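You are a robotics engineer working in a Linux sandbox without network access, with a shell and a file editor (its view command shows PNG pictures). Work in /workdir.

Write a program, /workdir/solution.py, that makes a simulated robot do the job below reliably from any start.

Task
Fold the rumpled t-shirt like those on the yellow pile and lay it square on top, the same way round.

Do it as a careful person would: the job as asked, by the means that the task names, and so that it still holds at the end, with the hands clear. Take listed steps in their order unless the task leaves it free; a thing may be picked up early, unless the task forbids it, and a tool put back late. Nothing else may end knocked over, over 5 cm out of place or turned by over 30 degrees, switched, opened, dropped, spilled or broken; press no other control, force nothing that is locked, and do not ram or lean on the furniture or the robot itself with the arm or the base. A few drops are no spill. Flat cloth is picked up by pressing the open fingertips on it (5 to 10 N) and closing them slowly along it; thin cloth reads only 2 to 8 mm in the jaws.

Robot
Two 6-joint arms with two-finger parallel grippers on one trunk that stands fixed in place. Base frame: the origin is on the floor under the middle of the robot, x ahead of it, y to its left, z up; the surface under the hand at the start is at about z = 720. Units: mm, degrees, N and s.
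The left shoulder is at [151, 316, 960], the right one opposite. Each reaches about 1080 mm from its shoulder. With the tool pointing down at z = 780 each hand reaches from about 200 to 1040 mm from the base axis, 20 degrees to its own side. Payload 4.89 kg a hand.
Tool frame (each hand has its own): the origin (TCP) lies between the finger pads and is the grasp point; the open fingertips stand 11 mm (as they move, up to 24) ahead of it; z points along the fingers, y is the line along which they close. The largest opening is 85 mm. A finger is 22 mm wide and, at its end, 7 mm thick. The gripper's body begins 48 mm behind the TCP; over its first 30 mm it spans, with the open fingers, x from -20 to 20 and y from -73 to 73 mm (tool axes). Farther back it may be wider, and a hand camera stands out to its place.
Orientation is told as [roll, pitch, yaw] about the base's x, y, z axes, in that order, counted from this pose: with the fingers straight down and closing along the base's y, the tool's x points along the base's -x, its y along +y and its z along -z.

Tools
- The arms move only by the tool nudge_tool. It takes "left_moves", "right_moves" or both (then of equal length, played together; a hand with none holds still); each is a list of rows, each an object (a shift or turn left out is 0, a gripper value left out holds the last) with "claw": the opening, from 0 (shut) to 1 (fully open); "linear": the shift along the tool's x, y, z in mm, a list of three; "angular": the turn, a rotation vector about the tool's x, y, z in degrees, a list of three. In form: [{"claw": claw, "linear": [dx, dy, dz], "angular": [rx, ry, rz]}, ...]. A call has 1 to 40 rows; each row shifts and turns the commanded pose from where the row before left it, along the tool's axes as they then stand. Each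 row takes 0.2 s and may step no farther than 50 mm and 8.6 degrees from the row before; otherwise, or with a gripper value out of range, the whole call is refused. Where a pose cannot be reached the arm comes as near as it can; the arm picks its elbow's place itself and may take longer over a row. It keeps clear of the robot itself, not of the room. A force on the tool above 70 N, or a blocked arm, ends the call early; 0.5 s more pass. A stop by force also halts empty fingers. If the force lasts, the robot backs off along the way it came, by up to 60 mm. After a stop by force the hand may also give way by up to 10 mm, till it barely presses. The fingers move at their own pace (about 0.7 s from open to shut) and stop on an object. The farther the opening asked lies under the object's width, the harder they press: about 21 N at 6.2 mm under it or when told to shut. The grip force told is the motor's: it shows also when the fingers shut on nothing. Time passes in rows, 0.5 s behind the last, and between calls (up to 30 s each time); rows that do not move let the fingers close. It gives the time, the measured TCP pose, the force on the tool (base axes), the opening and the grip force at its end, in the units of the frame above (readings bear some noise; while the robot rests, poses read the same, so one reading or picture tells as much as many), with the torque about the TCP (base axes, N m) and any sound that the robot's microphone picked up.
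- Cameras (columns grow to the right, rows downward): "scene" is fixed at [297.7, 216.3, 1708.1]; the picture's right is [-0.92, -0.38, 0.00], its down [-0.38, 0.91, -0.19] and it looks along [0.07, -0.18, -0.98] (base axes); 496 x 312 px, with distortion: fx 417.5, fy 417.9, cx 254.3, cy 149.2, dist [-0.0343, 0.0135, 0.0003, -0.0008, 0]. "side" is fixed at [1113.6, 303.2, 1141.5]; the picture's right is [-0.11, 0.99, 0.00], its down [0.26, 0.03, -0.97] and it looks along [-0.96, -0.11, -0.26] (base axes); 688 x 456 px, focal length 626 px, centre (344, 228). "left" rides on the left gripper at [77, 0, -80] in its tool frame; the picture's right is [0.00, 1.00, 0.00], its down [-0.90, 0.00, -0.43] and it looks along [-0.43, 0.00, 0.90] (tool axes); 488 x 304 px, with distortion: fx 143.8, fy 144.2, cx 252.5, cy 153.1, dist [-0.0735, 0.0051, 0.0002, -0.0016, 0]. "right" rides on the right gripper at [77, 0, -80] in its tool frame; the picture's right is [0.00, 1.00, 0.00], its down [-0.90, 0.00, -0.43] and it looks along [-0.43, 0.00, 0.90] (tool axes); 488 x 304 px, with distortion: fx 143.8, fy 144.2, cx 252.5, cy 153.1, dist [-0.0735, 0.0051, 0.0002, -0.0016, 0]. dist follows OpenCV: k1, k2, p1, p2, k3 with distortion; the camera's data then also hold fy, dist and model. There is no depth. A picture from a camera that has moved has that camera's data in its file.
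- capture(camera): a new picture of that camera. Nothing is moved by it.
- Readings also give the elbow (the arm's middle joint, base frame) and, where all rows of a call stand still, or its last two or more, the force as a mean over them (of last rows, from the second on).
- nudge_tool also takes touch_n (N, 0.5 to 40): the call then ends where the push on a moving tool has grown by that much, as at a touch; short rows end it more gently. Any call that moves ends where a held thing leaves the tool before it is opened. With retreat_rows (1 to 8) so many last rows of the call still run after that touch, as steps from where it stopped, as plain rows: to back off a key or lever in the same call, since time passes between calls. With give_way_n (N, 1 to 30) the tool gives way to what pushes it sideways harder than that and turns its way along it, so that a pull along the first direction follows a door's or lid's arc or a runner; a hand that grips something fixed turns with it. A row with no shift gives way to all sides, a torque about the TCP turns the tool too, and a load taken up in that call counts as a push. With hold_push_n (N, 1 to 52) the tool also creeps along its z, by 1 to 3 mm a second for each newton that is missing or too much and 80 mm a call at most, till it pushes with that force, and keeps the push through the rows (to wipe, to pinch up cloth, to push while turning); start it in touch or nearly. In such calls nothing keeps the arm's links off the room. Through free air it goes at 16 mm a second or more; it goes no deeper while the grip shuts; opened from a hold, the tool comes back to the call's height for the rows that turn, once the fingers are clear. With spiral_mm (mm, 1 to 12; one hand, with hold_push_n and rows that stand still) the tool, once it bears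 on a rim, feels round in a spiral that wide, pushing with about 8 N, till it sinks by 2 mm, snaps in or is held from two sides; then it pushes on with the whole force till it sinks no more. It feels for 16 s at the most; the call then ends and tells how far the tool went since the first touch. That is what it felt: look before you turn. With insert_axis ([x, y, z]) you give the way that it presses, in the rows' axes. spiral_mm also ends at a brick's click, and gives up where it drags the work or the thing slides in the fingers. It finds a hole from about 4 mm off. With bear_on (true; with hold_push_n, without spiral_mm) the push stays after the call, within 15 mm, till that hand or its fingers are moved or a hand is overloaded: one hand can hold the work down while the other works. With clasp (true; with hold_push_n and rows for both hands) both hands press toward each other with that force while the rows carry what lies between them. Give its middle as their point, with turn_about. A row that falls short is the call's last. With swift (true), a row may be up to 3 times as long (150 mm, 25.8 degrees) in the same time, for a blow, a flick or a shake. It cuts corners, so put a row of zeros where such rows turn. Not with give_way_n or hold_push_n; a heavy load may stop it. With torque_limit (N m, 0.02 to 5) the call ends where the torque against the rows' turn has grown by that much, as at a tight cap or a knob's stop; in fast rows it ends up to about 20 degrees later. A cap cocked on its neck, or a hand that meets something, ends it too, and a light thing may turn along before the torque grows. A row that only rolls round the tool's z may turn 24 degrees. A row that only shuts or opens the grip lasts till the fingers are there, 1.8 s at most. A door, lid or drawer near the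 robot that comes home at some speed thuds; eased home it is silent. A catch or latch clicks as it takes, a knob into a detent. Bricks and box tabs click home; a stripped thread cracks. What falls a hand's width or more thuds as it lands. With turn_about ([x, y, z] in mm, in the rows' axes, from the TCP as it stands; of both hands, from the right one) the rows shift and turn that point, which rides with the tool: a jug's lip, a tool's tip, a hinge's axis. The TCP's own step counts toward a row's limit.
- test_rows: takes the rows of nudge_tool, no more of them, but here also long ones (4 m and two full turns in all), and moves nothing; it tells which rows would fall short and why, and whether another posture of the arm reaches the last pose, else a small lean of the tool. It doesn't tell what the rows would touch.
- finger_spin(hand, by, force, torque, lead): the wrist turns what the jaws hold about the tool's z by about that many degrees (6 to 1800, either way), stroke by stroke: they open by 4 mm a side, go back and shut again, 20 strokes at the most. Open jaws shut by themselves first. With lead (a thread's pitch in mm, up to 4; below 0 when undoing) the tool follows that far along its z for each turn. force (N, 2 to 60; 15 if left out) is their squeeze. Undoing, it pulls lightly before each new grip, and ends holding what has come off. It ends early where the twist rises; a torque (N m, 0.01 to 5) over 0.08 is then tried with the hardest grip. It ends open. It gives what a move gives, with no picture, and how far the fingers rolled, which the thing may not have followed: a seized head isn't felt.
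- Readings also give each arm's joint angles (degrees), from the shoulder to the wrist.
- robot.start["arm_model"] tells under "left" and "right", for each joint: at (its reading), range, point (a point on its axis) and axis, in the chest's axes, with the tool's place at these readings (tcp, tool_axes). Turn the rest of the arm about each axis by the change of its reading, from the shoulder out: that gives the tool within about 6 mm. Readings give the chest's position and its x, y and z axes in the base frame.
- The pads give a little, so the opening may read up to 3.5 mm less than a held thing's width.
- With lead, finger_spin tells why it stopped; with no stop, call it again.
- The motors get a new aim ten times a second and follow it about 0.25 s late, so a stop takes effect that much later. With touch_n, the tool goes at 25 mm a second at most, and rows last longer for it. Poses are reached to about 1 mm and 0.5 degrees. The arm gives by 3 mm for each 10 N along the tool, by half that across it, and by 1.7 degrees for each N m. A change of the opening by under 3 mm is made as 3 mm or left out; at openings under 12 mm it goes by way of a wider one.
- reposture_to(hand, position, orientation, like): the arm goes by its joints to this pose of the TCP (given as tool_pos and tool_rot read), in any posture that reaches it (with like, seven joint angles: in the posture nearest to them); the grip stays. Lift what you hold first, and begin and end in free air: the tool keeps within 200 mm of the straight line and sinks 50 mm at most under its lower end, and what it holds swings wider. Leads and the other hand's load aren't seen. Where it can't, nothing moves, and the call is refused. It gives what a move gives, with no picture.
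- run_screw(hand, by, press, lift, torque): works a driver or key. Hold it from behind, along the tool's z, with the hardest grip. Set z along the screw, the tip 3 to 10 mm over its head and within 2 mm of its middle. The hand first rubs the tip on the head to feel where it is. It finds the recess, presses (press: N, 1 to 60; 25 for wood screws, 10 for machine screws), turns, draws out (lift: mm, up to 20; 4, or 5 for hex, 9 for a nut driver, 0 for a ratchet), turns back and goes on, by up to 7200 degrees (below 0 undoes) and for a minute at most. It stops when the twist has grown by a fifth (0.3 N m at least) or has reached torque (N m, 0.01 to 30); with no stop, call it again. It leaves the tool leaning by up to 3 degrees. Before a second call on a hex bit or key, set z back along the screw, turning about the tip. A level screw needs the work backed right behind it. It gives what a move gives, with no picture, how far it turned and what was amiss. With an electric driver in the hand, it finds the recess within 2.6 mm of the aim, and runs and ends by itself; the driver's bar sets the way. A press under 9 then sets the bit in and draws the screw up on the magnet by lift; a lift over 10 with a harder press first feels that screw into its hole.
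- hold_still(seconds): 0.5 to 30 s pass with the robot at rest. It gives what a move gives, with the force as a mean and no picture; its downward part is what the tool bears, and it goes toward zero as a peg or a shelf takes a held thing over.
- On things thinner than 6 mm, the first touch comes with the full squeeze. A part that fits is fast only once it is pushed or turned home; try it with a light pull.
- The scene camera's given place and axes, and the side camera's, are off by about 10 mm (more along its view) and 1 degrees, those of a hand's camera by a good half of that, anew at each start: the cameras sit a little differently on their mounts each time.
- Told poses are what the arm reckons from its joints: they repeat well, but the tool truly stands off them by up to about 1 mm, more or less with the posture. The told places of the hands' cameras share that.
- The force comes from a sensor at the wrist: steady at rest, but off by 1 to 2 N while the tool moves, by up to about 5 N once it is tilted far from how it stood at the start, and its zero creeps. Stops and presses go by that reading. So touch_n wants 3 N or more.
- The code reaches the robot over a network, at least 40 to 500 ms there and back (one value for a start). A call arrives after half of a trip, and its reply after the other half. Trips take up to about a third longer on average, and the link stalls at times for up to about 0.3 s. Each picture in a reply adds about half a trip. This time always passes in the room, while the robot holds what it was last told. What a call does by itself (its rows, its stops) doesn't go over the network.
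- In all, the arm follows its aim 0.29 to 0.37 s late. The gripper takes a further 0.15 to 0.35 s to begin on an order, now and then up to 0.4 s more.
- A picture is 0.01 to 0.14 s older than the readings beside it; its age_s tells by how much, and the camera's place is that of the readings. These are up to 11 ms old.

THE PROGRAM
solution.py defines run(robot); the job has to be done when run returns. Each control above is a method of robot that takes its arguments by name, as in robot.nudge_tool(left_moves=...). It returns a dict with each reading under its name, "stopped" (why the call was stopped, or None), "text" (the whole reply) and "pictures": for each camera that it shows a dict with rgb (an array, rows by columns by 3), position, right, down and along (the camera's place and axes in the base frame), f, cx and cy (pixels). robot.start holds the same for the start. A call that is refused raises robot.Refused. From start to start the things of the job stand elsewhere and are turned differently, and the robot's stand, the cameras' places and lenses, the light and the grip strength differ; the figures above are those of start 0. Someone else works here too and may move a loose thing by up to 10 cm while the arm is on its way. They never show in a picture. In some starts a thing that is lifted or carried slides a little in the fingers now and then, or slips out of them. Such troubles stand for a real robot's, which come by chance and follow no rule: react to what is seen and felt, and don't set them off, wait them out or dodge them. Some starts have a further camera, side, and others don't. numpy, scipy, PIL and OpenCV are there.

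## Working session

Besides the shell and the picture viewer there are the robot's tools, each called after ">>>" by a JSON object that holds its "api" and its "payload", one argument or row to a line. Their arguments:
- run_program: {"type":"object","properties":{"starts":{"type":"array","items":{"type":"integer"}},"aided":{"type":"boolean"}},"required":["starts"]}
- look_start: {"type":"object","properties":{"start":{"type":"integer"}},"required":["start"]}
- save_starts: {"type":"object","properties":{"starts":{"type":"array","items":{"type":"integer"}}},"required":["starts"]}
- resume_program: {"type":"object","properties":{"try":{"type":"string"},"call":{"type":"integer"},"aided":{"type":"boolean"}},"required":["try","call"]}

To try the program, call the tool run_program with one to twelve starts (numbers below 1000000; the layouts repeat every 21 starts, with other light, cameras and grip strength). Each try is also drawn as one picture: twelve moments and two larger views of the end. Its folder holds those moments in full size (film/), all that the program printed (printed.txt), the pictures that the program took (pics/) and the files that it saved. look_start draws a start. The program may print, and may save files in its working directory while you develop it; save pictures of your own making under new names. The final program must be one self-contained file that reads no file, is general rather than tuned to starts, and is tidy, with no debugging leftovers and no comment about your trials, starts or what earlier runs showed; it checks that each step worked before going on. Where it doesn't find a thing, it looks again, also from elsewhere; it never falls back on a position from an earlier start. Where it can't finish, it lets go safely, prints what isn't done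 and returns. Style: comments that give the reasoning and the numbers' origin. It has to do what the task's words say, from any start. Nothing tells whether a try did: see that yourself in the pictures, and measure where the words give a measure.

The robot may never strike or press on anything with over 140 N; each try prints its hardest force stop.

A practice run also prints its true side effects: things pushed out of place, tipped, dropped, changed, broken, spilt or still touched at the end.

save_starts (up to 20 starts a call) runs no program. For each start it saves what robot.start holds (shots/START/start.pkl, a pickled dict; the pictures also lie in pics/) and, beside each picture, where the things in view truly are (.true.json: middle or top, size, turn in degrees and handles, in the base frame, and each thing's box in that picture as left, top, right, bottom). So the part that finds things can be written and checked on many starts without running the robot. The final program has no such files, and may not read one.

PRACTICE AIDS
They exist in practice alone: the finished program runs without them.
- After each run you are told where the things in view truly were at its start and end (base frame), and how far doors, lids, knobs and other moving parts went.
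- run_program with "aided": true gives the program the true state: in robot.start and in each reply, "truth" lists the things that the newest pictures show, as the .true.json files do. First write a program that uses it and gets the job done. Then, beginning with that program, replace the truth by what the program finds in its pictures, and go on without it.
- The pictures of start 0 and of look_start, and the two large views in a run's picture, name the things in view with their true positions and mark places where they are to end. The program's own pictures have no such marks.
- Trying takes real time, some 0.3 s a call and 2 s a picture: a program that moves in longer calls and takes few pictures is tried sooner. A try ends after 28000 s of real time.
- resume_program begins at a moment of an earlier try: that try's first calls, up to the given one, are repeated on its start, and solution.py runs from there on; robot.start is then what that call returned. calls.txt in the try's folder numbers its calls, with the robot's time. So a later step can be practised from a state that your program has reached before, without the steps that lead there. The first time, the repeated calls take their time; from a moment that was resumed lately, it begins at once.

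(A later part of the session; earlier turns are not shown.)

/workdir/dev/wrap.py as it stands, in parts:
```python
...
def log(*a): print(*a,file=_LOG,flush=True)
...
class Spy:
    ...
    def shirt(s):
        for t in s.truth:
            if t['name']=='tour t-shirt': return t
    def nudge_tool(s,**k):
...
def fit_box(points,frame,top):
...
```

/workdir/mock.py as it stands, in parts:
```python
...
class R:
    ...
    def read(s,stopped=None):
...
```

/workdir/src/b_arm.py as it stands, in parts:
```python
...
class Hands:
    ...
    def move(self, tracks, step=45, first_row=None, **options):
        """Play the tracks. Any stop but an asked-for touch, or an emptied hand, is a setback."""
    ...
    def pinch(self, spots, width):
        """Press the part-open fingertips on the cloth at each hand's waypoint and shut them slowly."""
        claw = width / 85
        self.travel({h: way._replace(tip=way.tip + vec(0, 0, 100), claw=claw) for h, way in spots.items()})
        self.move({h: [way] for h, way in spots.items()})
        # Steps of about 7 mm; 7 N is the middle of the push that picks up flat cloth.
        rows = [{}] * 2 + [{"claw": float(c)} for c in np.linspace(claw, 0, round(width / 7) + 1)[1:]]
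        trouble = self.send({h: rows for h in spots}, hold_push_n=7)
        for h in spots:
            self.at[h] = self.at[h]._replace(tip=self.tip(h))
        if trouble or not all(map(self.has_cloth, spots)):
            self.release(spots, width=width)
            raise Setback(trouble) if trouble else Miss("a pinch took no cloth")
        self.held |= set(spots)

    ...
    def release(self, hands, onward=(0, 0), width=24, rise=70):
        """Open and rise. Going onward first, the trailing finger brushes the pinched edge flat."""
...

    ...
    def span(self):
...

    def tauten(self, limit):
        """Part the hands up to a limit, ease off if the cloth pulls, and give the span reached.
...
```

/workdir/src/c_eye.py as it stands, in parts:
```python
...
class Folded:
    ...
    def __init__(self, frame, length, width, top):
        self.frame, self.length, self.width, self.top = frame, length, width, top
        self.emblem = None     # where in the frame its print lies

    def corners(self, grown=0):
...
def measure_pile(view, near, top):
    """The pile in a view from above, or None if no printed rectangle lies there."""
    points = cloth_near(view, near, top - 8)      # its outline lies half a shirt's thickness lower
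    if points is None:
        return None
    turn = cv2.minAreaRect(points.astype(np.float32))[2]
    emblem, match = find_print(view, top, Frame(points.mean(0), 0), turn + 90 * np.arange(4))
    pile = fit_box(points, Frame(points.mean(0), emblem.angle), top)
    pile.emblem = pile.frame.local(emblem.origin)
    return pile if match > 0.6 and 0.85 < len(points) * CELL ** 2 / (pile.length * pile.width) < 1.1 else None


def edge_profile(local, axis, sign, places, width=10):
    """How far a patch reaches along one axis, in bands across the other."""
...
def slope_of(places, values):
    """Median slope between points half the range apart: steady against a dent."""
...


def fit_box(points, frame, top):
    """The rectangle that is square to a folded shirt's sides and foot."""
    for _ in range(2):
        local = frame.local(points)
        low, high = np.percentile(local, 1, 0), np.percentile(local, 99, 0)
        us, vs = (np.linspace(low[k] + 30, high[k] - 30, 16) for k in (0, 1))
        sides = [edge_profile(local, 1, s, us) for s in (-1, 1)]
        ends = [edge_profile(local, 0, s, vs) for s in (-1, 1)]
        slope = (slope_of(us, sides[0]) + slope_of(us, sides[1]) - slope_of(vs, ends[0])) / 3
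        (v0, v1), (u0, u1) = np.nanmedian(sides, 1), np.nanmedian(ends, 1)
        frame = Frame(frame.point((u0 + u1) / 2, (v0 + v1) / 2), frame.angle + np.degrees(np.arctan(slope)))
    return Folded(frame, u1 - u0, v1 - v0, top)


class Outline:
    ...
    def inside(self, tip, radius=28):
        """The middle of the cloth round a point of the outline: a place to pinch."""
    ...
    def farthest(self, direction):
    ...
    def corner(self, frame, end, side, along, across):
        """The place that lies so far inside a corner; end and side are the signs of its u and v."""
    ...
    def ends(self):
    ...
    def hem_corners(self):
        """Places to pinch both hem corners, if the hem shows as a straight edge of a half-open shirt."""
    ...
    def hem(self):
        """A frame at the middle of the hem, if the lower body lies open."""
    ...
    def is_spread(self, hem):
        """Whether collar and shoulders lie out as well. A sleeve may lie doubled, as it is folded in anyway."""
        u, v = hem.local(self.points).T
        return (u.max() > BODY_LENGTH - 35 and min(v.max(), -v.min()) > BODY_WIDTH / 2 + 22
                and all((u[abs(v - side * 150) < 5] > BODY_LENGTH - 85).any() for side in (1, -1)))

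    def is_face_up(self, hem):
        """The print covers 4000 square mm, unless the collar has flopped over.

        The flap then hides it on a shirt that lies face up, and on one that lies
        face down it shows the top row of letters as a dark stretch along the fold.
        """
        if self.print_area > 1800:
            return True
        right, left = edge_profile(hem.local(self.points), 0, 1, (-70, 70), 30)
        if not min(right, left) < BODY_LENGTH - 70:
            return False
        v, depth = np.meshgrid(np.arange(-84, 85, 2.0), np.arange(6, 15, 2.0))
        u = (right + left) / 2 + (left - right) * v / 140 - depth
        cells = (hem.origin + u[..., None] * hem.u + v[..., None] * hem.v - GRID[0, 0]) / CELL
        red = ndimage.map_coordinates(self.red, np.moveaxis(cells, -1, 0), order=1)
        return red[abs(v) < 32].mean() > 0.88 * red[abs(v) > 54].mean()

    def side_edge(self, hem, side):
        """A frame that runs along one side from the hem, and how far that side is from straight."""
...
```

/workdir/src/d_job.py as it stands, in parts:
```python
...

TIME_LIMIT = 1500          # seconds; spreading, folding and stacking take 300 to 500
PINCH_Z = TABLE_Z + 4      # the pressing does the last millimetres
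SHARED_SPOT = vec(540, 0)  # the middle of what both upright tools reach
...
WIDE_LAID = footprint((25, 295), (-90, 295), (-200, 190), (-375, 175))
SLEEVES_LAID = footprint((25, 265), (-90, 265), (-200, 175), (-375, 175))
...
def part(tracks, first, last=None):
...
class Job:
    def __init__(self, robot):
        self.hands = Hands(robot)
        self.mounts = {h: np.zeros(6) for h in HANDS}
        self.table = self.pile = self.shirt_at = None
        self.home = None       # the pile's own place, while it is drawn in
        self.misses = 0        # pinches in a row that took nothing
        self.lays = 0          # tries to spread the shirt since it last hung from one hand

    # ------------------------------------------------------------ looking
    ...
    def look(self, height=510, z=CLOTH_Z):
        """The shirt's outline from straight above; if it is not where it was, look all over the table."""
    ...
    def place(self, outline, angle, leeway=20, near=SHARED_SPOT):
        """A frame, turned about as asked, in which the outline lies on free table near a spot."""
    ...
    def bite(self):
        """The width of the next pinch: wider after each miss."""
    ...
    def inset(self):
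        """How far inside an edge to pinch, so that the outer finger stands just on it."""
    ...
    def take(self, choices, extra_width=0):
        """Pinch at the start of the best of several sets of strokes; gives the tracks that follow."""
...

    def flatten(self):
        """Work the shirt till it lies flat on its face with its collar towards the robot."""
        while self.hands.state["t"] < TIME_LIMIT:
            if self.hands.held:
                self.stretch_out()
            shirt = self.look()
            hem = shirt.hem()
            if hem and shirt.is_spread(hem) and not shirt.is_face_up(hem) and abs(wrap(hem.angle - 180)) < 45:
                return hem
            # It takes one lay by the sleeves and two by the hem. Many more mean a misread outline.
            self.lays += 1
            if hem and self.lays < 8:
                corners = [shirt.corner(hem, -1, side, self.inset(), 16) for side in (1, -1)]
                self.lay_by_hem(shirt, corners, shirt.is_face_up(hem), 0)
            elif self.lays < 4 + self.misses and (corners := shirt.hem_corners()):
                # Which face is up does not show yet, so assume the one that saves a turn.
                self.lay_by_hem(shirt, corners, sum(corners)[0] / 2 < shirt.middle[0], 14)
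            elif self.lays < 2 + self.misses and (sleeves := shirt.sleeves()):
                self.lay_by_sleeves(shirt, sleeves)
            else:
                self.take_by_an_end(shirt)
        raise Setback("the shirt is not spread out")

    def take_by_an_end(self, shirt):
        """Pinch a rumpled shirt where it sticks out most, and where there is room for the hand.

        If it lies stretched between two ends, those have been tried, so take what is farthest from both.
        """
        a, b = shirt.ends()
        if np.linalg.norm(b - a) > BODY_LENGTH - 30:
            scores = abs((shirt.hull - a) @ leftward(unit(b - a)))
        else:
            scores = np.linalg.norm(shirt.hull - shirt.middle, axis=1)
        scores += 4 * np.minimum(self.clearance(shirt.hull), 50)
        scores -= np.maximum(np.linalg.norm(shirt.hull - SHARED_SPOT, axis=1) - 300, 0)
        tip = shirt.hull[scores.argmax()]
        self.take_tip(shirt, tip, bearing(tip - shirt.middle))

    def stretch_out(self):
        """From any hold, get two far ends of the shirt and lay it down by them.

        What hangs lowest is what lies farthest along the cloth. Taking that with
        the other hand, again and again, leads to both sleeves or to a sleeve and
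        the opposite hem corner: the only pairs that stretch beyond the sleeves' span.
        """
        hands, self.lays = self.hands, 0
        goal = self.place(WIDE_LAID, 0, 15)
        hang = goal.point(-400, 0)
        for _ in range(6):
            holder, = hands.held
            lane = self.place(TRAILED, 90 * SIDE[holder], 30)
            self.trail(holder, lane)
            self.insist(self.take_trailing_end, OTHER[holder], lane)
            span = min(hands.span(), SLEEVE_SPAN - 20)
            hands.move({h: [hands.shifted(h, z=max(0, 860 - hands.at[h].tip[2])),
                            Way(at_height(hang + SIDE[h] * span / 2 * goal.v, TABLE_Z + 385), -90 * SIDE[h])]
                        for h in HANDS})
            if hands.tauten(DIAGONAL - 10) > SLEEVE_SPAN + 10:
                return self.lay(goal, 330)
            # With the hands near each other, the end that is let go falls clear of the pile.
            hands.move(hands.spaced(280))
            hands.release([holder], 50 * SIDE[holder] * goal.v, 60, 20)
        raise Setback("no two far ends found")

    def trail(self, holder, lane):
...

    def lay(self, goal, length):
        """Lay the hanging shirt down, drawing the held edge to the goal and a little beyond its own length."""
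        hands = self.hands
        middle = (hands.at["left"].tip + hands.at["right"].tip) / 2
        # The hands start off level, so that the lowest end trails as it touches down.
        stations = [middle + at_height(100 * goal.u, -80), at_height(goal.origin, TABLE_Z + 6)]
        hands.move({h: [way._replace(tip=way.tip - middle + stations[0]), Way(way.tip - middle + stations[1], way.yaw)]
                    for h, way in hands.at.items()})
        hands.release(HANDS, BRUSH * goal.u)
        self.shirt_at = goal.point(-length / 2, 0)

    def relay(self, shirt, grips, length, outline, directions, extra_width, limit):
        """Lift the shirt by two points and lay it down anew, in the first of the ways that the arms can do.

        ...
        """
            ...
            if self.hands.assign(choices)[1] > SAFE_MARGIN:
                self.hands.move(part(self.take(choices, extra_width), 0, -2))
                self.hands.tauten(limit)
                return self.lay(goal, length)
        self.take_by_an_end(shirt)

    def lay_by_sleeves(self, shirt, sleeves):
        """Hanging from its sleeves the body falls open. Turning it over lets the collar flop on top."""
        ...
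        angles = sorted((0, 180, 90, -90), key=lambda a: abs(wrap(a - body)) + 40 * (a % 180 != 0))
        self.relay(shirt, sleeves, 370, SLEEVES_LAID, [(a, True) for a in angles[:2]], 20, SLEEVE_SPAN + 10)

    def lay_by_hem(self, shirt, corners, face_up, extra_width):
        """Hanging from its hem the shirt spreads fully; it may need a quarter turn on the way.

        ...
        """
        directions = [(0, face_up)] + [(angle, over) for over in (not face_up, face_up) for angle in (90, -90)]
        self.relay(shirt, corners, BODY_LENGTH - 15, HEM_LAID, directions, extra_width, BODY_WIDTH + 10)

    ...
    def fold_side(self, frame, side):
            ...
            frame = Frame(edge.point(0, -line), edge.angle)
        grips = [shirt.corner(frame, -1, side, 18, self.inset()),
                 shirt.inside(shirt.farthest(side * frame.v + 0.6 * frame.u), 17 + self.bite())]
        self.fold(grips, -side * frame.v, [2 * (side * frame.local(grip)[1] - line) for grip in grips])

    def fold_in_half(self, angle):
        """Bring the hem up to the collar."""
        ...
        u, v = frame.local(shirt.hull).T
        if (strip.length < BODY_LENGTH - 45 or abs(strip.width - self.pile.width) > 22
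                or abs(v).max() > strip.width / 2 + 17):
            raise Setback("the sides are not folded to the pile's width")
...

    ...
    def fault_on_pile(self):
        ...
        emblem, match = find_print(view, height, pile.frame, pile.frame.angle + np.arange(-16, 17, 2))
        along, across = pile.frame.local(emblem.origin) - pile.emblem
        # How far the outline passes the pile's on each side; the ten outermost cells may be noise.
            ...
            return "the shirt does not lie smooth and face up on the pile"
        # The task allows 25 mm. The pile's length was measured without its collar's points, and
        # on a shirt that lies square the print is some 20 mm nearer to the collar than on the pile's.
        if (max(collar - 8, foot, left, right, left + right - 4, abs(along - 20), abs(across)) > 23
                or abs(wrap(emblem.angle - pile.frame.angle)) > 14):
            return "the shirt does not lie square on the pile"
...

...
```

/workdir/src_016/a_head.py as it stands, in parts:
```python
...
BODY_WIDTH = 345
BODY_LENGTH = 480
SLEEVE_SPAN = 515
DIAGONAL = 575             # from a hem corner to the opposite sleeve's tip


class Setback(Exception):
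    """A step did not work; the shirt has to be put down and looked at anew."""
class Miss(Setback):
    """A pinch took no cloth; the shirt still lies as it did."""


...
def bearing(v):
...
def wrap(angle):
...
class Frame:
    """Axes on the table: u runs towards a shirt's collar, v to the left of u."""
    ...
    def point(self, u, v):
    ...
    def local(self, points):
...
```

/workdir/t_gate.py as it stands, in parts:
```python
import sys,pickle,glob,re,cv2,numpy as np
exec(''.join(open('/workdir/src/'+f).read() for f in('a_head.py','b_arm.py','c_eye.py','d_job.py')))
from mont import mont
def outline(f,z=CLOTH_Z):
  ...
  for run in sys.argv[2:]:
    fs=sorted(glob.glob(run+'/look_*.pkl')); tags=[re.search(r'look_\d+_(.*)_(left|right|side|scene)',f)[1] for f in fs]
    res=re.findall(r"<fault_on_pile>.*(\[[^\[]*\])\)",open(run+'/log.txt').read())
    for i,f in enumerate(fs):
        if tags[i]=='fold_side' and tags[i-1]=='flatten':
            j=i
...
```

View /workdir/tmp/a.png

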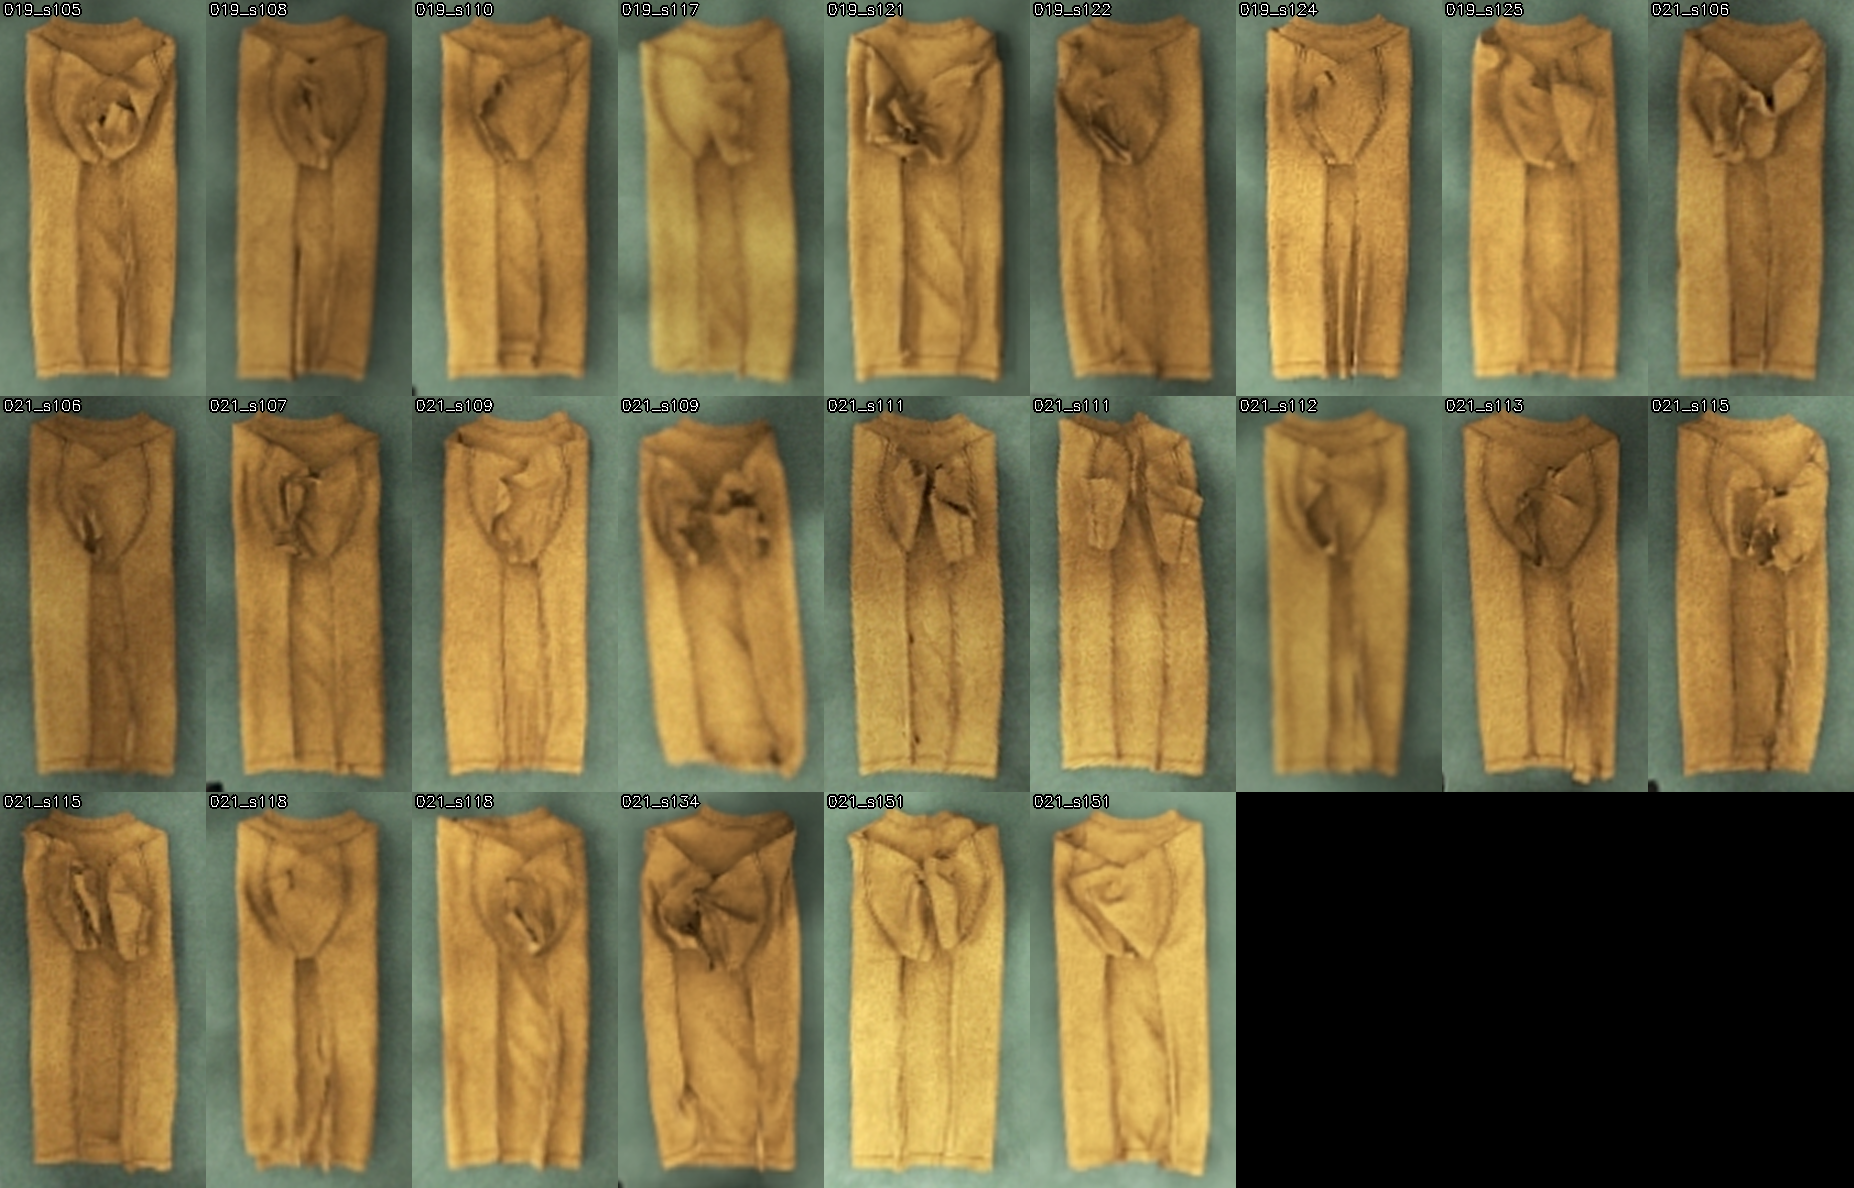

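```bash
cd /workdir; python3 - <<'E'
import sys,glob,re,pickle
from t_gate import *
def collar(o,fr,depth=24):
    u,v=fr.local(o.points).T; top=v[u>u.max()-depth]; return (top.min()+top.max())/2,top.max()-top.min()
for run in sorted(glob.glob('runs/019_*')+glob.glob('runs/021_*')):
    fs=sorted(glob.glob(run+'/look_*.pkl'))
    res=re.findall(r"<fault_on_pile>.*(\[[^\[]*\])\)",open(run+'/log.txt').read())
    for i,f in enumerate(fs):
        if 'fold_in_half' not in f or 'fold_in_half' in fs[i+1]: continue
        k=max(j for j in range(i) if 'flatten' in fs[j]); d0,o0=outline(fs[k]); hem=o0.hem()
        d1,o1=outline([g for g in fs[k:i] if 'fold_side' in g][-1]); edge,_=o1.side_edge(hem,1)
        d,o=outline(f)
        b=fit_box(o.points,Frame(o.middle,hem.angle),722); l=b.frame.local(o.points)
        us=np.array([60,120,170.]); m=np.mean((edge_profile(l,1,1,us)+edge_profile(l,1,-1,us))/2)
        j=i
        while j<len(fs) and 'flatten' not in fs[j]: j+=1
        r=eval(res.pop(0)) if any('fault' in g for g in fs[i:j]) else None
        t=[x for x in d0['truth'] if x['name']=='tour t-shirt'][0]
        print(run[5:],'spread',[tuple(np.round(collar(o0,hem,dd)).astype(int).tolist()) for dd in(16,24,34)],'true',round(hem.local(np.array(t['neck'][:2]))[1]),'| after1',round(collar(o1,hem,16)[0]),'edge',np.round(hem.local(np.array([edge.point(30,0),edge.point(400,0)]))[:,1]),'| strip',round(collar(o,b.frame,14)[0]-m),'| emblem',r and round(r[4]+10),'l,r',r and (round(r[8]),round(r[9])))
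E
```

```text
019_start105 spread [(13, 152), (16, 194), (12, 238)] true 3 | after1 11 edge [96. 96.] | strip 10 | emblem 8 l,r (9, -2)
019_start108 spread [(-10, 176), (-5, 218), (-2, 246)] true 4 | after1 -1 edge [96. 95.] | strip 3 | emblem 5 l,r (1, 5)
019_start110 spread [(-7, 154), (-6, 184), (-4, 244)] true -4 | after1 -17 edge [99. 80.] | strip -1 | emblem 1 l,r (2, 0)
019_start117 spread [(-8, 152), (-6, 199), (-10, 250)] true -2 | after1 -6 edge [103. 108.] | strip -14 | emblem 9 l,r (8, -1)
019_start121 spread [(-24, 158), (-18, 202), (-16, 234)] true -7 | after1 -18 edge [ 92. 100.] | strip -5 | emblem -9 l,r (3, 13)
019_start122 spread [(-5, 158), (-7, 198), (-9, 246)] true -5 | after1 -3 edge [101. 111.] | strip -10 | emblem 13 l,r (9, -1)
019_start124 spread [(-12, 172), (-7, 210), (-5, 258)] true -1 | after1 -13 edge [97. 93.] | strip -7 | emblem 4 l,r (-1, 3)
019_start125 spread [(-7, 156), (-9, 198), (-11, 250)] true 1 | after1 -5 edge [97. 94.] | strip -2 | emblem 3 l,r (9, 2)
021_start106 spread [(-7, 156), (-5, 188), (-3, 224)] true 0 | after1 0 edge [ 99. 111.] | strip -7 | emblem 14 l,r (12, 1)
021_start106 spread [(0, 174), (2, 214), (3, 260)] true -2 | after1 6 edge [ 96. 104.] | strip 7 | emblem 5 l,r (4, -1)
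021_start107 spread [(18, 151), (16, 189), (21, 240)] true 17 | after1 16 edge [ 97. 105.] | strip 12 | emblem -5 l,r (10, 9)
021_start109 spread [(-13, 128), (-19, 172), (-23, 212)] true -11 | after1 -14 edge [102.  98.] | strip -11 | emblem None l,r None
021_start109 spread [(10, 162), (13, 200), (15, 236)] true 8 | after1 10 edge [ 91. 124.] | strip -8 | emblem 7 l,r (21, 26)
021_start111 spread [(13, 156), (17, 210), (13, 261)] true 7 | after1 14 edge [ 96. 101.] | strip 12 | emblem -11 l,r (-3, 12)
021_start111 spread [(27, 161), (27, 203), (35, 251)] true 10 | after1 16 edge [96. 93.] | strip 29 | emblem -20 l,r (7, 9)
021_start112 spread [(1, 164), (5, 213), (8, 260)] true 6 | after1 6 edge [98. 98.] | strip 5 | emblem 0 l,r (-5, -4)
021_start113 spread [(11, 138), (16, 176), (15, 220)] true 5 | after1 18 edge [ 95. 107.] | strip 9 | emblem 3 l,r (19, 7)
021_start115 spread [(0, 160), (8, 202), (12, 243)] true -1 | after1 -7 edge [88. 79.] | strip 8 | emblem 10 l,r (19, 4)
021_start115 spread [(23, 152), (22, 186), (22, 234)] true 8 | after1 16 edge [ 98. 104.] | strip 14 | emblem 2 l,r (9, 5)
021_start118 spread [(8, 177), (9, 221), (6, 260)] true 1 | after1 9 edge [103. 101.] | strip 6 | emblem None l,r None
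021_start118 spread [(16, 179), (19, 218), (18, 253)] true 7 | after1 9 edge [99. 97.] | strip 18 | emblem -9 l,r (-4, 11)
021_start134 spread [(-19, 142), (-13, 176), (-5, 216)] true -27 | after1 -19 edge [104. 108.] | strip -26 | emblem 22 l,r (12, 16)
021_start151 spread [(4, 120), (-2, 164), (-10, 222)] true -8 | after1 4 edge [99. 98.] | strip 8 | emblem None l,r None
021_start151 spread [(-13, 148), (-13, 188), (-13, 226)] true -10 | after1 -14 edge [92. 99.] | strip -12 | emblem 4 l,r (26, 16)
```

```bash
cd /workdir; for d in runs/019_* runs/021_*; do grep -B0 -A1 -E "insist.stack.move\[(1[0-9]|2[0-9]|3[0-9])\]" $d/log.txt | grep "insist.stack.move" | awk -v d=${d#runs/} '{gsub(/ o[0-9.]+ F\[[^]]*\]/,""); if(NR%2==1) printf "%s %s %s  ->  ", d,$5,$6; else print $5,$6}'; done; for d in runs/019_* runs/021_*; do grep -h "<check_pile>" $d/log.txt | tail -1 | awk -v d=${d#runs/} '{printf "%s %s %s; ", d,$2,$3}'; done
```

```text
019_start105 l:[486,-220,1029][0,0,-76] r:[523,-368,1031][0,0,103]  ->  l:[283,-268,820][-22,0,-77] r:[315,-419,820][15,0,104]
019_start108 l:[553,-283,1034][2,-6,-73] r:[600,-434,1037][0,0,107]  ->  l:[348,-352,822][-15,0,-72] r:[389,-502,821][0,0,108]
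019_start110 l:[676,-378,1022][34,-12,-126] r:[602,-525,1028][0,0,58]  ->  l:[500,-273,820][0,0,-122] r:[414,-407,819][0,0,58]
019_start117 l:[584,-240,1032][1,-2,-94] r:[570,-402,1032][0,0,86]  ->  l:[364,-227,820][0,0,-94] r:[353,-387,821][0,0,86]
019_start121 l:[488,-346,1026][4,-6,-95] r:[474,-523,1028][0,0,85]  ->  l:[284,-329,818][-30,0,-96] r:[266,-504,818][30,0,84]
019_start122 l:[528,-283,1033][1,-1,-94] r:[516,-452,1035][0,0,86]  ->  l:[312,-270,820][-15,0,-94] r:[299,-437,820][10,0,86]
019_start124 l:[568,-282,1034][3,-5,-83] r:[587,-438,1035][0,0,97]  ->  l:[356,-311,820][-15,0,-83] r:[367,-465,822][0,0,97]
019_start125 l:[685,-262,1032][10,-15,-83] r:[714,-434,1035][0,0,98]  ->  l:[470,-300,822][0,0,-82] r:[493,-466,821][0,0,98]
021_start106 l:[619,-264,1028][6,-7,-92] r:[619,-426,1029][0,0,88]  ->  l:[405,-258,821][0,0,-92] r:[398,-418,822][0,0,88]
021_start106 l:[621,-264,1037][7,-7,-93] r:[617,-424,1040][0,0,88]  ->  l:[400,-258,822][0,0,-92] r:[394,-416,821][0,0,88]
021_start107 l:[606,-215,1026][0,0,-82] r:[631,-372,1028][0,0,98]  ->  l:[391,-248,821][0,0,-82] r:[413,-404,819][0,0,98]
021_start109 l:[863,245,1016][0,0,-45] r:[970,115,1007][-45,9,129]  ->  l:[712,95,822][0,0,-45] r:[834,-27,821][0,0,135]
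021_start111 l:[610,-222,1034][1,-2,-93] r:[600,-386,1038][0,0,87]  ->  l:[386,-211,822][0,0,-93] r:[378,-375,822][0,0,87]
021_start111 l:[602,-223,1032][2,-1,-89] r:[608,-387,1036][0,0,91]  ->  l:[385,-226,824][0,0,-89] r:[388,-390,821][0,0,91]
021_start112 l:[608,-362,1037][24,-10,-124] r:[531,-501,1040][0,0,58]  ->  l:[422,-254,822][0,0,-122] r:[343,-382,822][0,0,58]
021_start113 l:[831,128,1033][0,0,-42] r:[940,13,1028][-30,11,135]  ->  l:[684,-36,821][-15,0,-42] r:[800,-148,819][0,0,138]
021_start115 l:[557,-205,1020][0,0,-90] r:[555,-375,1023][0,0,90]  ->  l:[340,-201,819][0,0,-91] r:[339,-375,819][2,0,89]
021_start115 l:[555,-212,1029][0,0,-91] r:[553,-369,1030][0,0,89]  ->  l:[337,-209,820][0,0,-91] r:[336,-364,820][2,0,89]
021_start118 l:[656,-298,1028][18,-8,-117] r:[592,-455,1030][0,0,65]  ->  l:[463,-210,821][0,0,-116] r:[390,-362,821][0,0,65]
021_start134 l:[832,131,1030][0,0,-42] r:[954,2,1025][-30,11,134]  ->  l:[684,-36,822][0,0,-42] r:[815,-154,821][0,0,138]
021_start151 l:[845,250,1023][0,0,-47] r:[946,123,1013][-43,8,130]  ->  l:[687,99,820][0,0,-46] r:[803,-20,820][-1,0,134]
019_start105 ('[370,-327]', np.float64(13.6),; 019_start108 ('[445,-402]', np.float64(17.4),; 019_start110 ('[524,-383]', np.float64(-32.3),; 019_start117 ('[439,-312]', np.float64(-3.9),; 019_start121 ('[342,-423]', np.float64(-5.3),; 019_start122 ('[383,-358]', np.float64(-4.2),; 019_start124 ('[441,-378]', np.float64(6.9),; 019_start125 ('[563,-372]', np.float64(8.1),; 021_start106 ('[482,-341]', np.float64(-2.4),; 021_start107 ('[480,-315]', np.float64(8.1),; 021_start109 ('[824,85]', np.float64(45.0),; 021_start111 ('[467,-307]', np.float64(0.8),; 021_start112 ('[454,-363]', np.float64(-31.9),; 021_start113 ('[795,-32]', np.float64(47.9),; 021_start115 ('[416,-289]', np.float64(-0.8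),; 021_start118 ('[498,-320]', np.float64(-25.6),; 021_start134 ('[802,-35]', np.float64(47.6),; 021_start151 ('[800,93]', np.float64(43.7),; 
```

```bash
cd /workdir; rm -rf src_021; cp -r src src_021; python3 - <<'E'
import re
def sub(f,a,b):
    s=open(f).read(); assert s.count(a)==1,(f,a,s.count(a)); open(f,'w').write(s.replace(a,b))
A,B,C,D=('src/'+n for n in('a_head.py','b_arm.py','c_eye.py','d_job.py'))
sub(A,"""DIAGONAL = 575             # from a hem corner to the opposite sleeve's tip
""","""DIAGONAL = 575             # from a hem corner to the opposite sleeve's tip
FLAT_AREA = 180000
""")
sub(B,"""        if trouble or not all(map(self.has_cloth, spots)):
            self.release(spots, width=width)
            raise Setback(trouble) if trouble else Miss("a pinch took no cloth")
""","""        if trouble or not all(map(self.has_cloth, spots)):
            self.release(spots, width=width)
            raise Miss(trouble or "a pinch took no cloth")
""")
sub(A,'''    """A pinch took no cloth; the shirt still lies as it did."""''','''    """A pinch failed; the shirt still lies as it did."""''')
sub(C,"""        self.emblem = None     # where in the frame its print lies
""","")
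sub(C,"""    pile.emblem = pile.frame.local(emblem.origin)
""","")
sub(C,"""        slope = (slope_of(us, sides[0]) + slope_of(us, sides[1]) - slope_of(vs, ends[0])) / 3
        (v0""","""        # The longer an edge, the surer its direction.
        slope = np.average([slope_of(us, sides[0]), slope_of(us, sides[1]), -slope_of(vs, ends[0])],
                           weights=(high - low)[[0, 0, 1]] ** 3)
        (v0""")
sub(C,'''        """Whether collar and shoulders lie out as well. A sleeve may lie doubled, as it is folded in anyway."""
        u, v = hem.local(self.points).T
        return (u.max() > BODY_LENGTH - 35 and min(v.max(), -v.min()) > BODY_WIDTH / 2 + 22
                and all((u[abs(v - side * 150) < 5] > BODY_LENGTH - 85).any() for side in (1, -1)))
''','''        """Whether collar and shoulders lie out as well.

        The sleeves may lie doubled, as they are folded in anyway. That hides up to
        9 % of the area; more is lost only to pleats, which would make lumps.
        """
        u, v = hem.local(self.points).T
        return (self.area > 0.91 * FLAT_AREA and u.max() > BODY_LENGTH - 35
                and min(v.max(), -v.min()) > BODY_WIDTH / 2 + 22
                and all((u[abs(v - side * 150) < 5] > BODY_LENGTH - 85).any() for side in (1, -1)))

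    def axis(self, hem):
        """The hem's frame, turned towards the collar so that this ends in the middle."""
        u, v = hem.local(self.points).T
        top = v[u > u.max() - 20]
        # A tilt of the shoulders makes the outline's top seem farther aside than the collar is.
        return Frame(hem.origin, hem.angle + bearing((u.max(), 0.6 * (top.min() + top.max()) / 2)))

    def sleeve(self, hem, side, radius):
        """A place to pinch one sleeve of an open shirt, or the shoulder if the sleeve is tucked under."""
        return self.inside(self.farthest(side * hem.v + 0.6 * hem.u), radius)
''')
sub(D,"""TIME_LIMIT = 1500          # seconds; spreading, folding and stacking take 300 to 500
""","""TIME_LIMIT = 1800          # seconds; without a setback the job takes 300 to 500
""")
sub(D,"""        self.lays = 0          # tries to spread the shirt since it last hung from one hand
""","""        self.lays = []         # what the shirt was laid down by since it last hung from one hand
        self.goal = None       # the frame of the last lay
""")
s=open(D).read()
a=s.index("    def flatten(self):"); b=s.index("    def take_by_an_end(self, shirt):")
s=s[:a]+'''    def flatten(self):
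        """Work the shirt till it lies flat on its face with its collar towards the robot; gives its frame."""
        while self.hands.state["t"] < TIME_LIMIT:
            if self.hands.held:
                self.stretch_out()
            shirt = self.look()
            hem = shirt.hem()
            in_place = hem and not shirt.is_face_up(hem) and abs(wrap(hem.angle - 180)) < 45
            if in_place and shirt.is_spread(hem):
                self.lays = []
                return shirt.axis(hem)
            self.open_further(shirt, hem, in_place)
        raise Setback("the shirt is not spread out")

    def open_further(self, shirt, hem, in_place):
        """The usual way is one lay by two far ends, one by the sleeves and two by the hem."""
        last = self.lays[-1] if self.lays else None
        if len(self.lays) > 7 or self.misses > 2:
            self.take_by_an_end(shirt)
        elif last == "hem" and (in_place or not hem):
            # Pinched again, a pleated hem stays pleated, but it opens when it hangs free.
            # With a fifth of the area missing the body is twisted, and a sleeve is hidden.
            if shirt.area > 0.79 * FLAT_AREA:
                hem = hem or Frame(self.goal.origin, self.goal.angle + 180)
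                sleeves = [shirt.sleeve(hem, side, 34) for side in (1, -1)]
                self.lay_by_sleeves(shirt, sleeves, np.mean([hem.local(grip)[0] for grip in sleeves]))
            else:
                self.take_by_an_end(shirt)
        elif hem:
            corners = [shirt.corner(hem, -1, side, self.inset(), 16) for side in (1, -1)]
            self.lay_by_hem(shirt, corners, shirt.is_face_up(hem), 0)
        elif last and (corners := shirt.hem_corners()):
            # Which face is up does not show yet, so assume the one that saves a turn.
            self.lay_by_hem(shirt, corners, sum(corners)[0] / 2 < shirt.middle[0], 14)
        elif last == "ends" and (sleeves := shirt.sleeves()):
            self.lay_by_sleeves(shirt, sleeves, SLEEVE_TO_HEM)
        else:
            self.take_by_an_end(shirt)

'''+s[b:]
open(D,'w').write(s)
sub(A,"""SLEEVE_SPAN = 515
""","""SLEEVE_SPAN = 515
SLEEVE_TO_HEM = 370
""")
sub(D,'''        the opposite hem corner: the only pairs that stretch beyond the sleeves' span.
        """
        hands, self.lays = self.hands, 0
        goal = self.place(WIDE_LAID, 0, 15)
        hang = goal.point(-400, 0)
        for _ in range(6):
''','''        the opposite hem corner: the only pairs that stretch beyond the sleeves' span.
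        It may also go back and forth between collar and hem; then the shirt is laid
        down all the same, to be taken from the side.
        """
        hands, self.lays = self.hands, []
        goal = self.place(WIDE_LAID, 0, 15)
        hang = goal.point(-400, 0)
        for turn in itertools.count(1):
''')
sub(D,'''            if hands.tauten(DIAGONAL - 10) > SLEEVE_SPAN + 10:
                return self.lay(goal, 330)
''','''            stretched = hands.tauten(DIAGONAL - 10) > SLEEVE_SPAN + 10
            if stretched or turn == 5:
                return self.lay(goal, 330, "ends" if stretched else None)
''')
sub(D,'''        raise Setback("no two far ends found")
''','')
sub(D,"def lay(self, goal, length):","def lay(self, goal, length, held_by):")
sub(D,'''        self.shirt_at = goal.point(-length / 2, 0)

    def relay(self, shirt, grips, length, outline, directions, extra_width, limit):''','''        self.shirt_at, self.goal = goal.point(-length / 2, 0), goal
        self.lays.append(held_by)

    def relay(self, shirt, held_by, grips, length, outline, directions, extra_width, limit):''')
sub(D,'''                self.hands.move(part(self.take(choices, extra_width), 0, -2))
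                self.hands.tauten(limit)
                return self.lay(goal, length)
''','''                self.hands.move(part(self.take(choices, extra_width), 0, -2))
                self.hands.tauten(limit)
                return self.lay(goal, length, held_by)
''')
sub(D,"def lay_by_sleeves(self, shirt, sleeves):","def lay_by_sleeves(self, shirt, sleeves, length):")
sub(D,'''        self.relay(shirt, sleeves, 370, SLEEVES_LAID, [(a, True) for a in angles[:2]], 20, SLEEVE_SPAN + 10)
''','''        self.relay(shirt, "sleeves", sleeves, length, SLEEVES_LAID * (length / SLEEVE_TO_HEM, 1),
                   [(angle, True) for angle in angles[:2]], 20, SLEEVE_SPAN + 10)
''')
sub(D,"self.relay(shirt, corners, BODY_LENGTH","self.relay(shirt, \"hem\", corners, BODY_LENGTH")
sub(D,'''        grips = [shirt.corner(frame, -1, side, 18, self.inset()),
                 shirt.inside(shirt.farthest(side * frame.v + 0.6 * frame.u), 17 + self.bite())]
''','''        grips = [shirt.corner(frame, -1, side, 18, self.inset()), shirt.sleeve(frame, side, 17 + self.bite())]
''')
sub(D,'''        if (strip.length < BODY_LENGTH - 45 or abs(strip.width - self.pile.width) > 22
''','''        # Folding and stacking widen the strip by about 12 mm.
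        if (strip.length < BODY_LENGTH - 45 or abs(strip.width + 12 - self.pile.width) > 17
''')
sub(D,"along, across = pile.frame.local(emblem.origin) - pile.emblem","along, across = pile.frame.local(emblem.origin)")
sub(D,'''        # The task allows 25 mm. The pile's length was measured without its collar's points, and
        # on a shirt that lies square the print is some 20 mm nearer to the collar than on the pile's.
        if (max(collar - 8, foot, left, right, left + right - 4, abs(along - 20), abs(across)) > 23
                or''','''        # The task allows 25 mm. The pile's length was measured without its collar's points. The print
        # belongs in the middle; an overhang on the side that it is not shifted to is cloth sticking out.
        sticking_out = max((overhang - side * across for side, overhang in ((1, left), (-1, right)) if overhang > 8), default=0)
        if (max(collar - 8, foot, left, right, left + right - 4, abs(along + 5), abs(across), sticking_out) > 23
                or''')
sub(D,'''        hands = self.hands
        raised = [h''','''        hands = self.hands
        raised = [h''')
E
grep -n "def recover" -A12 src/d_job.py; cat mockall.sh; sed -n 1,200p mock.py
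```

```text
556:    def recover(self):
557-        """After a setback keep the shirt in one hand if it is in the air, else let it go."""
558-        hands = self.hands
559-        raised = [h for h in hands.held if hands.has_cloth(h) and hands.at[h].tip[2] > TABLE_Z + 110]
560-        hands.held = set(sorted(raised, key=lambda h: self.clearance(hands.at[h].tip[:2]))[-1:])
561-        hands.send({h: [{"claw": 0.5}] for h in HANDS if h not in hands.held})
562-        with suppress(Setback):
563-            hands.back_off()
564-        hands.held = set(filter(hands.has_cloth, hands.held))
565-
566-    def put_down(self):
567-        """Lower a shirt that hangs from one hand onto the free middle of the table."""
568-        hands = self.hands
f=$1; shift
for l in "$@"; do echo "== $l $f"; python3 mock.py $l $f 2>&1 | grep -v "^table\|shoulders\|^The shirt\|^\[\|None$" | tail -6; grep -E "<assign>" tmp/mock/log.txt | sed 's/, .*//; s/.*(//' | tr '\n' ' '; grep "<place>" tmp/mock/log.txt | sed 's/.*>//' | tr -d "'\n"; echo; grep SETBACK tmp/mock/log.txt | head -3; if grep -q Traceback tmp/mock/log.txt; then break; fi; done
"""Kinematic stand-in: scripted shirt shapes, only to catch exceptions and bad plans."""
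import sys,os,pickle,glob,time,json
import numpy as np, cv2
from scipy.spatial.transform import Rotation as Rot
os.makedirs('/workdir/tmp/mock',exist_ok=True); os.chdir('/workdir/tmp/mock')
for f in glob.glob('*'): os.remove(f)
sys.path.insert(0,'/workdir'); import solution as S
from solution import *
lay=int(sys.argv[1]); FACE=int(sys.argv[2]) if len(sys.argv)>2 else 1
PILES={16:(345,-425,-5),17:(384,-359,-4),0:(370,-327,14),1:(470,-341,-1),13:(501,-318,-25),14:(528,-330,-23),19:(441,-379,8),2:(483,-317,8),3:(448,-402,18),5:(525,-384,-31),7:(457,-363,-31),9:(498,-394,-18),6:(464,-297,-1),10:(417,-288,0),11:(486,-316,3),12:(441,-314,-3),15:(473,-328,-16),18:(414,-307,-13),20:(562,-372,9),4:(1073,-74,81),8:(991,-91,104)}
st=pickle.load(open(f'/workdir/shots/{lay}/start.pkl','rb'))
TB=S.Table([st['pictures'][h] for h in HANDS]); TB.calibrate([(h,st['pictures'][h]) for h in HANDS]); print('table',TB.edges.round())
if lay in(4,8): TB.edges[2]=TB.edges[0]+1250
else: TB.edges[1]=TB.edges[3]-1250
PF=Frame(PILES[lay][:2],PILES[lay][2])
half=[(0,172),(305,172),(300,212),(378,257),(435,165),(480,50)]
FLAT=half+[(u,-v) for u,v in half[::-1]]
def rect(u0,u1,v0,v1): return [(u0,v0),(u1,v0),(u1,v1),(u0,v1)]
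class R:
    class Refused(Exception): pass
    def __init__(s):
        s.pos={h:np.array(st[h+'_tool_pos']) for h in HANDS}; s.R={h:Rot.from_euler('xyz',st[h+'_tool_rot'],degrees=True).as_matrix()@TOOL_DOWN for h in HANDS}
        s.op={h:85. for h in HANDS}; s.t=0; s.stage='heap'; s.up=bool(FACE); s.ptop=780; s.ends=None
        s.frame=Frame((420,200) if lay not in(4,8) else (500,-180),30); s.poly=[(150,0),(60,90),(-100,80),(-120,-70),(40,-90)]; s.ink=[]
        s.start=dict(st); s.start.update(s.read()); s.start['pictures']={h:s.render(h) for h in HANDS}; s.ntaut=0
        s.start['truth']=[dict(name='tour t-shirt',centre=[{v:k for k,v in S._HEAPS.items()}[lay],0,0])] if hasattr(S,'_HEAPS') else []
    def read(s,stopped=None):
        o=dict(t=round(s.t,1),stopped=stopped,text='t: 0',pictures={})
        for h in HANDS:
            o[h+'_tool_pos']=s.pos[h].round(1).tolist(); o[h+'_tool_rot']=Rot.from_matrix(s.R[h]@TOOL_DOWN).as_euler('xyz',degrees=True).round(1).tolist(); o[h+'_opening']=s.op[h]; o[h+'_contact_force']=[0,0,0]
        return o
    def tip(s,h): return s.pos[h]+24*s.R[h][:,2]
    def nudge_tool(s,touch_n=None,hold_push_n=None,clasp=None,**k):
        global PF
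        assert len({len(r) for r in k.values()})==1
        stop=None; held=[h for h in HANDS if s.op[h]<5]; tips={h:s.tip(h) for h in HANDS}
        worst=(999,); yaws={h:bearing(s.R[h][:,1])-90 for h in HANDS}
        for i in range(len(next(iter(k.values())))):
            if i: worst=min(worst,s.gap()+(i,))
            for key,rows in k.items():
                h=key.split('_')[0]; assert 1<=len(rows)<=40; json.dumps(rows); r=rows[i]
                l=np.array(r.get('linear',[0,0,0.]));a=np.array(r.get('angular',[0,0,0.])); assert np.linalg.norm(l)<=50 and np.linalg.norm(a)<=8.6,(l,a)
                s.pos[h]=s.pos[h]+s.R[h]@l; s.R[h]=s.R[h]@Rot.from_rotvec(a,degrees=True).as_matrix()
                if 'claw' in r: assert 0<=r['claw']<=1; s.op[h]=max(r['claw']*85,2.)
        worst=min(worst,s.gap()+(i,))
        if worst[0]<30: S.log('   TIGHT',worst); print('TIGHT',[f.name for f in __import__('traceback').extract_stack() if 'solution' in f.filename and f.name not in('traced','run','work','attempt','send','nudge_tool')],worst)
        s.t+=.2*len(rows)+.8+4*bool(hold_push_n)
        fn=[f.name for f in __import__('traceback').extract_stack()]
        if 'slide_pile' in fn and len(k)==1:
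            h=next(iter(k)).split('_')[0]; d=(s.tip(h)-tips[h])
            if hold_push_n or (abs(d[2])<3 and tips[h][2]<730):
                F0=Frame(tips[h][:2],yaws[h]); F1=Frame(s.tip(h)[:2],bearing(s.R[h][:,1])-90); q=F0.local(PF.origin)
                if not hold_push_n: q[0]=min(q[0],103)
                PF=Frame(F1.point(*q),PF.angle+F1.angle-F0.angle); print('pile',PF.origin.round(),round(PF.angle))
        if 'slide_pile' in fn: return s.read()
        if touch_n:
            s.ntaut+=1; span=(500 if s.ntaut==1 else 585) if 'stretch_out' in fn else 530 if 'lay_by_sleeves' in fn else 330
            m=(s.pos['left']+s.pos['right'])/2; d=unit(s.pos['left']-s.pos['right'])
            for h in HANDS: s.pos[h]=m+SIDE[h]*d*span/2
            stop='the force on the tool changed by as much as was asked'
        if 'trail' in fn and len(held)==1:
            h=held[0]; s.frame=Frame(s.tip(h)[:2],bearing(s.tip(OTHER[h])-s.tip(h)-vec(68,0,0))); s.poly=[(100,40),(100,-40),(400,-50),(450,0),(400,60)]; s.ink=[]
        if len(held)==2 and s.op['left']>5:
            m=(tips['left']+tips['right'])[:2]/2; line=unit((tips['left']-tips['right'])[:2]); n=leftward(line)
            if 'lay' in fn:
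                n=n*np.sign(n@(m-s.last)); f=Frame(m,bearing(-n))
                if 'stretch_out' in fn: s.frame=f; s.poly=[(0,295),(0,-295),(60,-290),(180,-190),(280,140),(190,170),(150,110)]; s.ink=[]
                elif 'lay_by_sleeves' in fn:
                    s.frame=Frame(f.point(370,0),f.angle+180); hf=[(0,172),(305,172),(340,230),(370,260)]; s.poly=hf+[(u,-v) for u,v in hf[::-1]]; s.ink=[] if s.up else [rect(330,360,-25,25)]
                else:
                    if s.turned_over(f): s.up=not s.up
                    s.frame=Frame(f.point(-15,0),f.angle); s.poly=FLAT; s.ink=[rect(320,400,-30,30)] if s.up else []
            elif 'stack' in fn: s.poly=None; s.ptop=805
            elif 'fold_side' in fn:
                sg=np.sign(s.frame.local(s.grab)[1]); s.poly=[(u,sg*min(sg*v,101)) for u,v in s.poly]
            elif 'fold' in fn:
                s.poly=rect(245,476,-103,103)
        if hold_push_n and len(k)==2: s.grab=(s.tip('left')+s.tip('right'))[:2]/2; s.line0=(s.tip('left')-s.tip('right'))[:2]
        if 'take_off_pile' in fn: s.ptop=780
        if touch_n: s.last=(s.tip('left')+s.tip('right'))[:2]/2
        return s.read(stop)
    def gap(s):
        L=[]
        for h in HANDS:
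            A=Arm(st,h); A.orientation=lambda w,h=h:s.R[h]; yaw=bearing(-s.R[h][:,0]); hd=A.heading(s.tip(h)); L.append(A.links(Way(s.tip(h),hd+wrap(yaw-hd))))
        g=segment_gaps(L[0][0],L[1][0])-Arm.RADII[:,None]-Arm.RADII[None]; i,j=np.unravel_index(g.argmin(),g.shape); N='shoulder upper fore w1 w2 hand jaws cam'.split()
        e=L[0][0][3][0]; B=np.hypot(max(0,370-e[1]),max(0,e[2]-1005))-30 if lay in(4,8) else 999
        B=min(B,3*(28-Arm(st,'left').heading(s.tip('left')))) if lay in(4,8) else B
        return min((round(B),'BOARD'),(round(g.min()),N[i]+'-'+N[j]),(round(L[0][1])+10,'left limit'),(round(L[1][1])+10,'right limit'))
    def turned_over(s,f): return np.sign(s.frame.v@s.line0)!=np.sign(f.v@(s.tip('left')-s.tip('right'))[:2])
    def render(s,h):
        v=dict(st['pictures'][h]); A=s.R[h]
        v.update(position=s.pos[h]+A@[77,0,-80],right=A@[0,1,0],down=A@unit(vec(-.9,0,-.43)),along=A@unit(vec(-.43,0,.9)))
        im=np.full((304*3,488*3,3),(120,100,100),np.uint8)
        def poly(P,z,c):
            P=np.array(P,float); Q=np.concatenate([np.linspace(a,b,30) for a,b in zip(P,np.roll(P,-1,0))])
            c_=(on_plane(Q,z)-v['position'])@np.array([v['right'],v['down'],v['along']]).T; x=c_[:,:2]/np.maximum(c_[:,2:],1); r=np.linalg.norm(x,axis=1,keepdims=True); x*=np.minimum(1,2.9/r)
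            W=v['position']+np.c_[x,np.ones(len(x))]@np.array([v['right'],v['down'],v['along']])*100
            cv2.fillPoly(im,[np.round((project(v,W)*3+1)*8).astype(np.int32)],c,shift=3)
        poly(TB.corners(),720,(100,150,115))
        if s.poly: poly([s.frame.point(*q) for q in s.poly],722,(210,160,60))
        for k in s.ink if s.poly else []: poly([s.frame.point(*q) for q in k],722,(70,60,60))
        for z in(730,750,772,s.ptop-8): poly([PF.point(*q) for q in rect(-116,116,-103,103)],z,(210,160,60))
        poly([PF.point(*q) for q in rect(-35,39,-24,40)],s.ptop,(70,60,60)); poly([PF.point(*q) for q in rect(-81,-45,-50,66)],s.ptop,(140,110,60))
        v['rgb']=cv2.resize(im,(488,304),interpolation=cv2.INTER_AREA); return v
    def capture(s,camera): s.t+=.3; return dict(s.read(),pictures={camera:s.render(camera)})
t=time.time(); r=R(); S.run(r); print('cpu',round(time.time()-t,1),'t',round(r.t))
```

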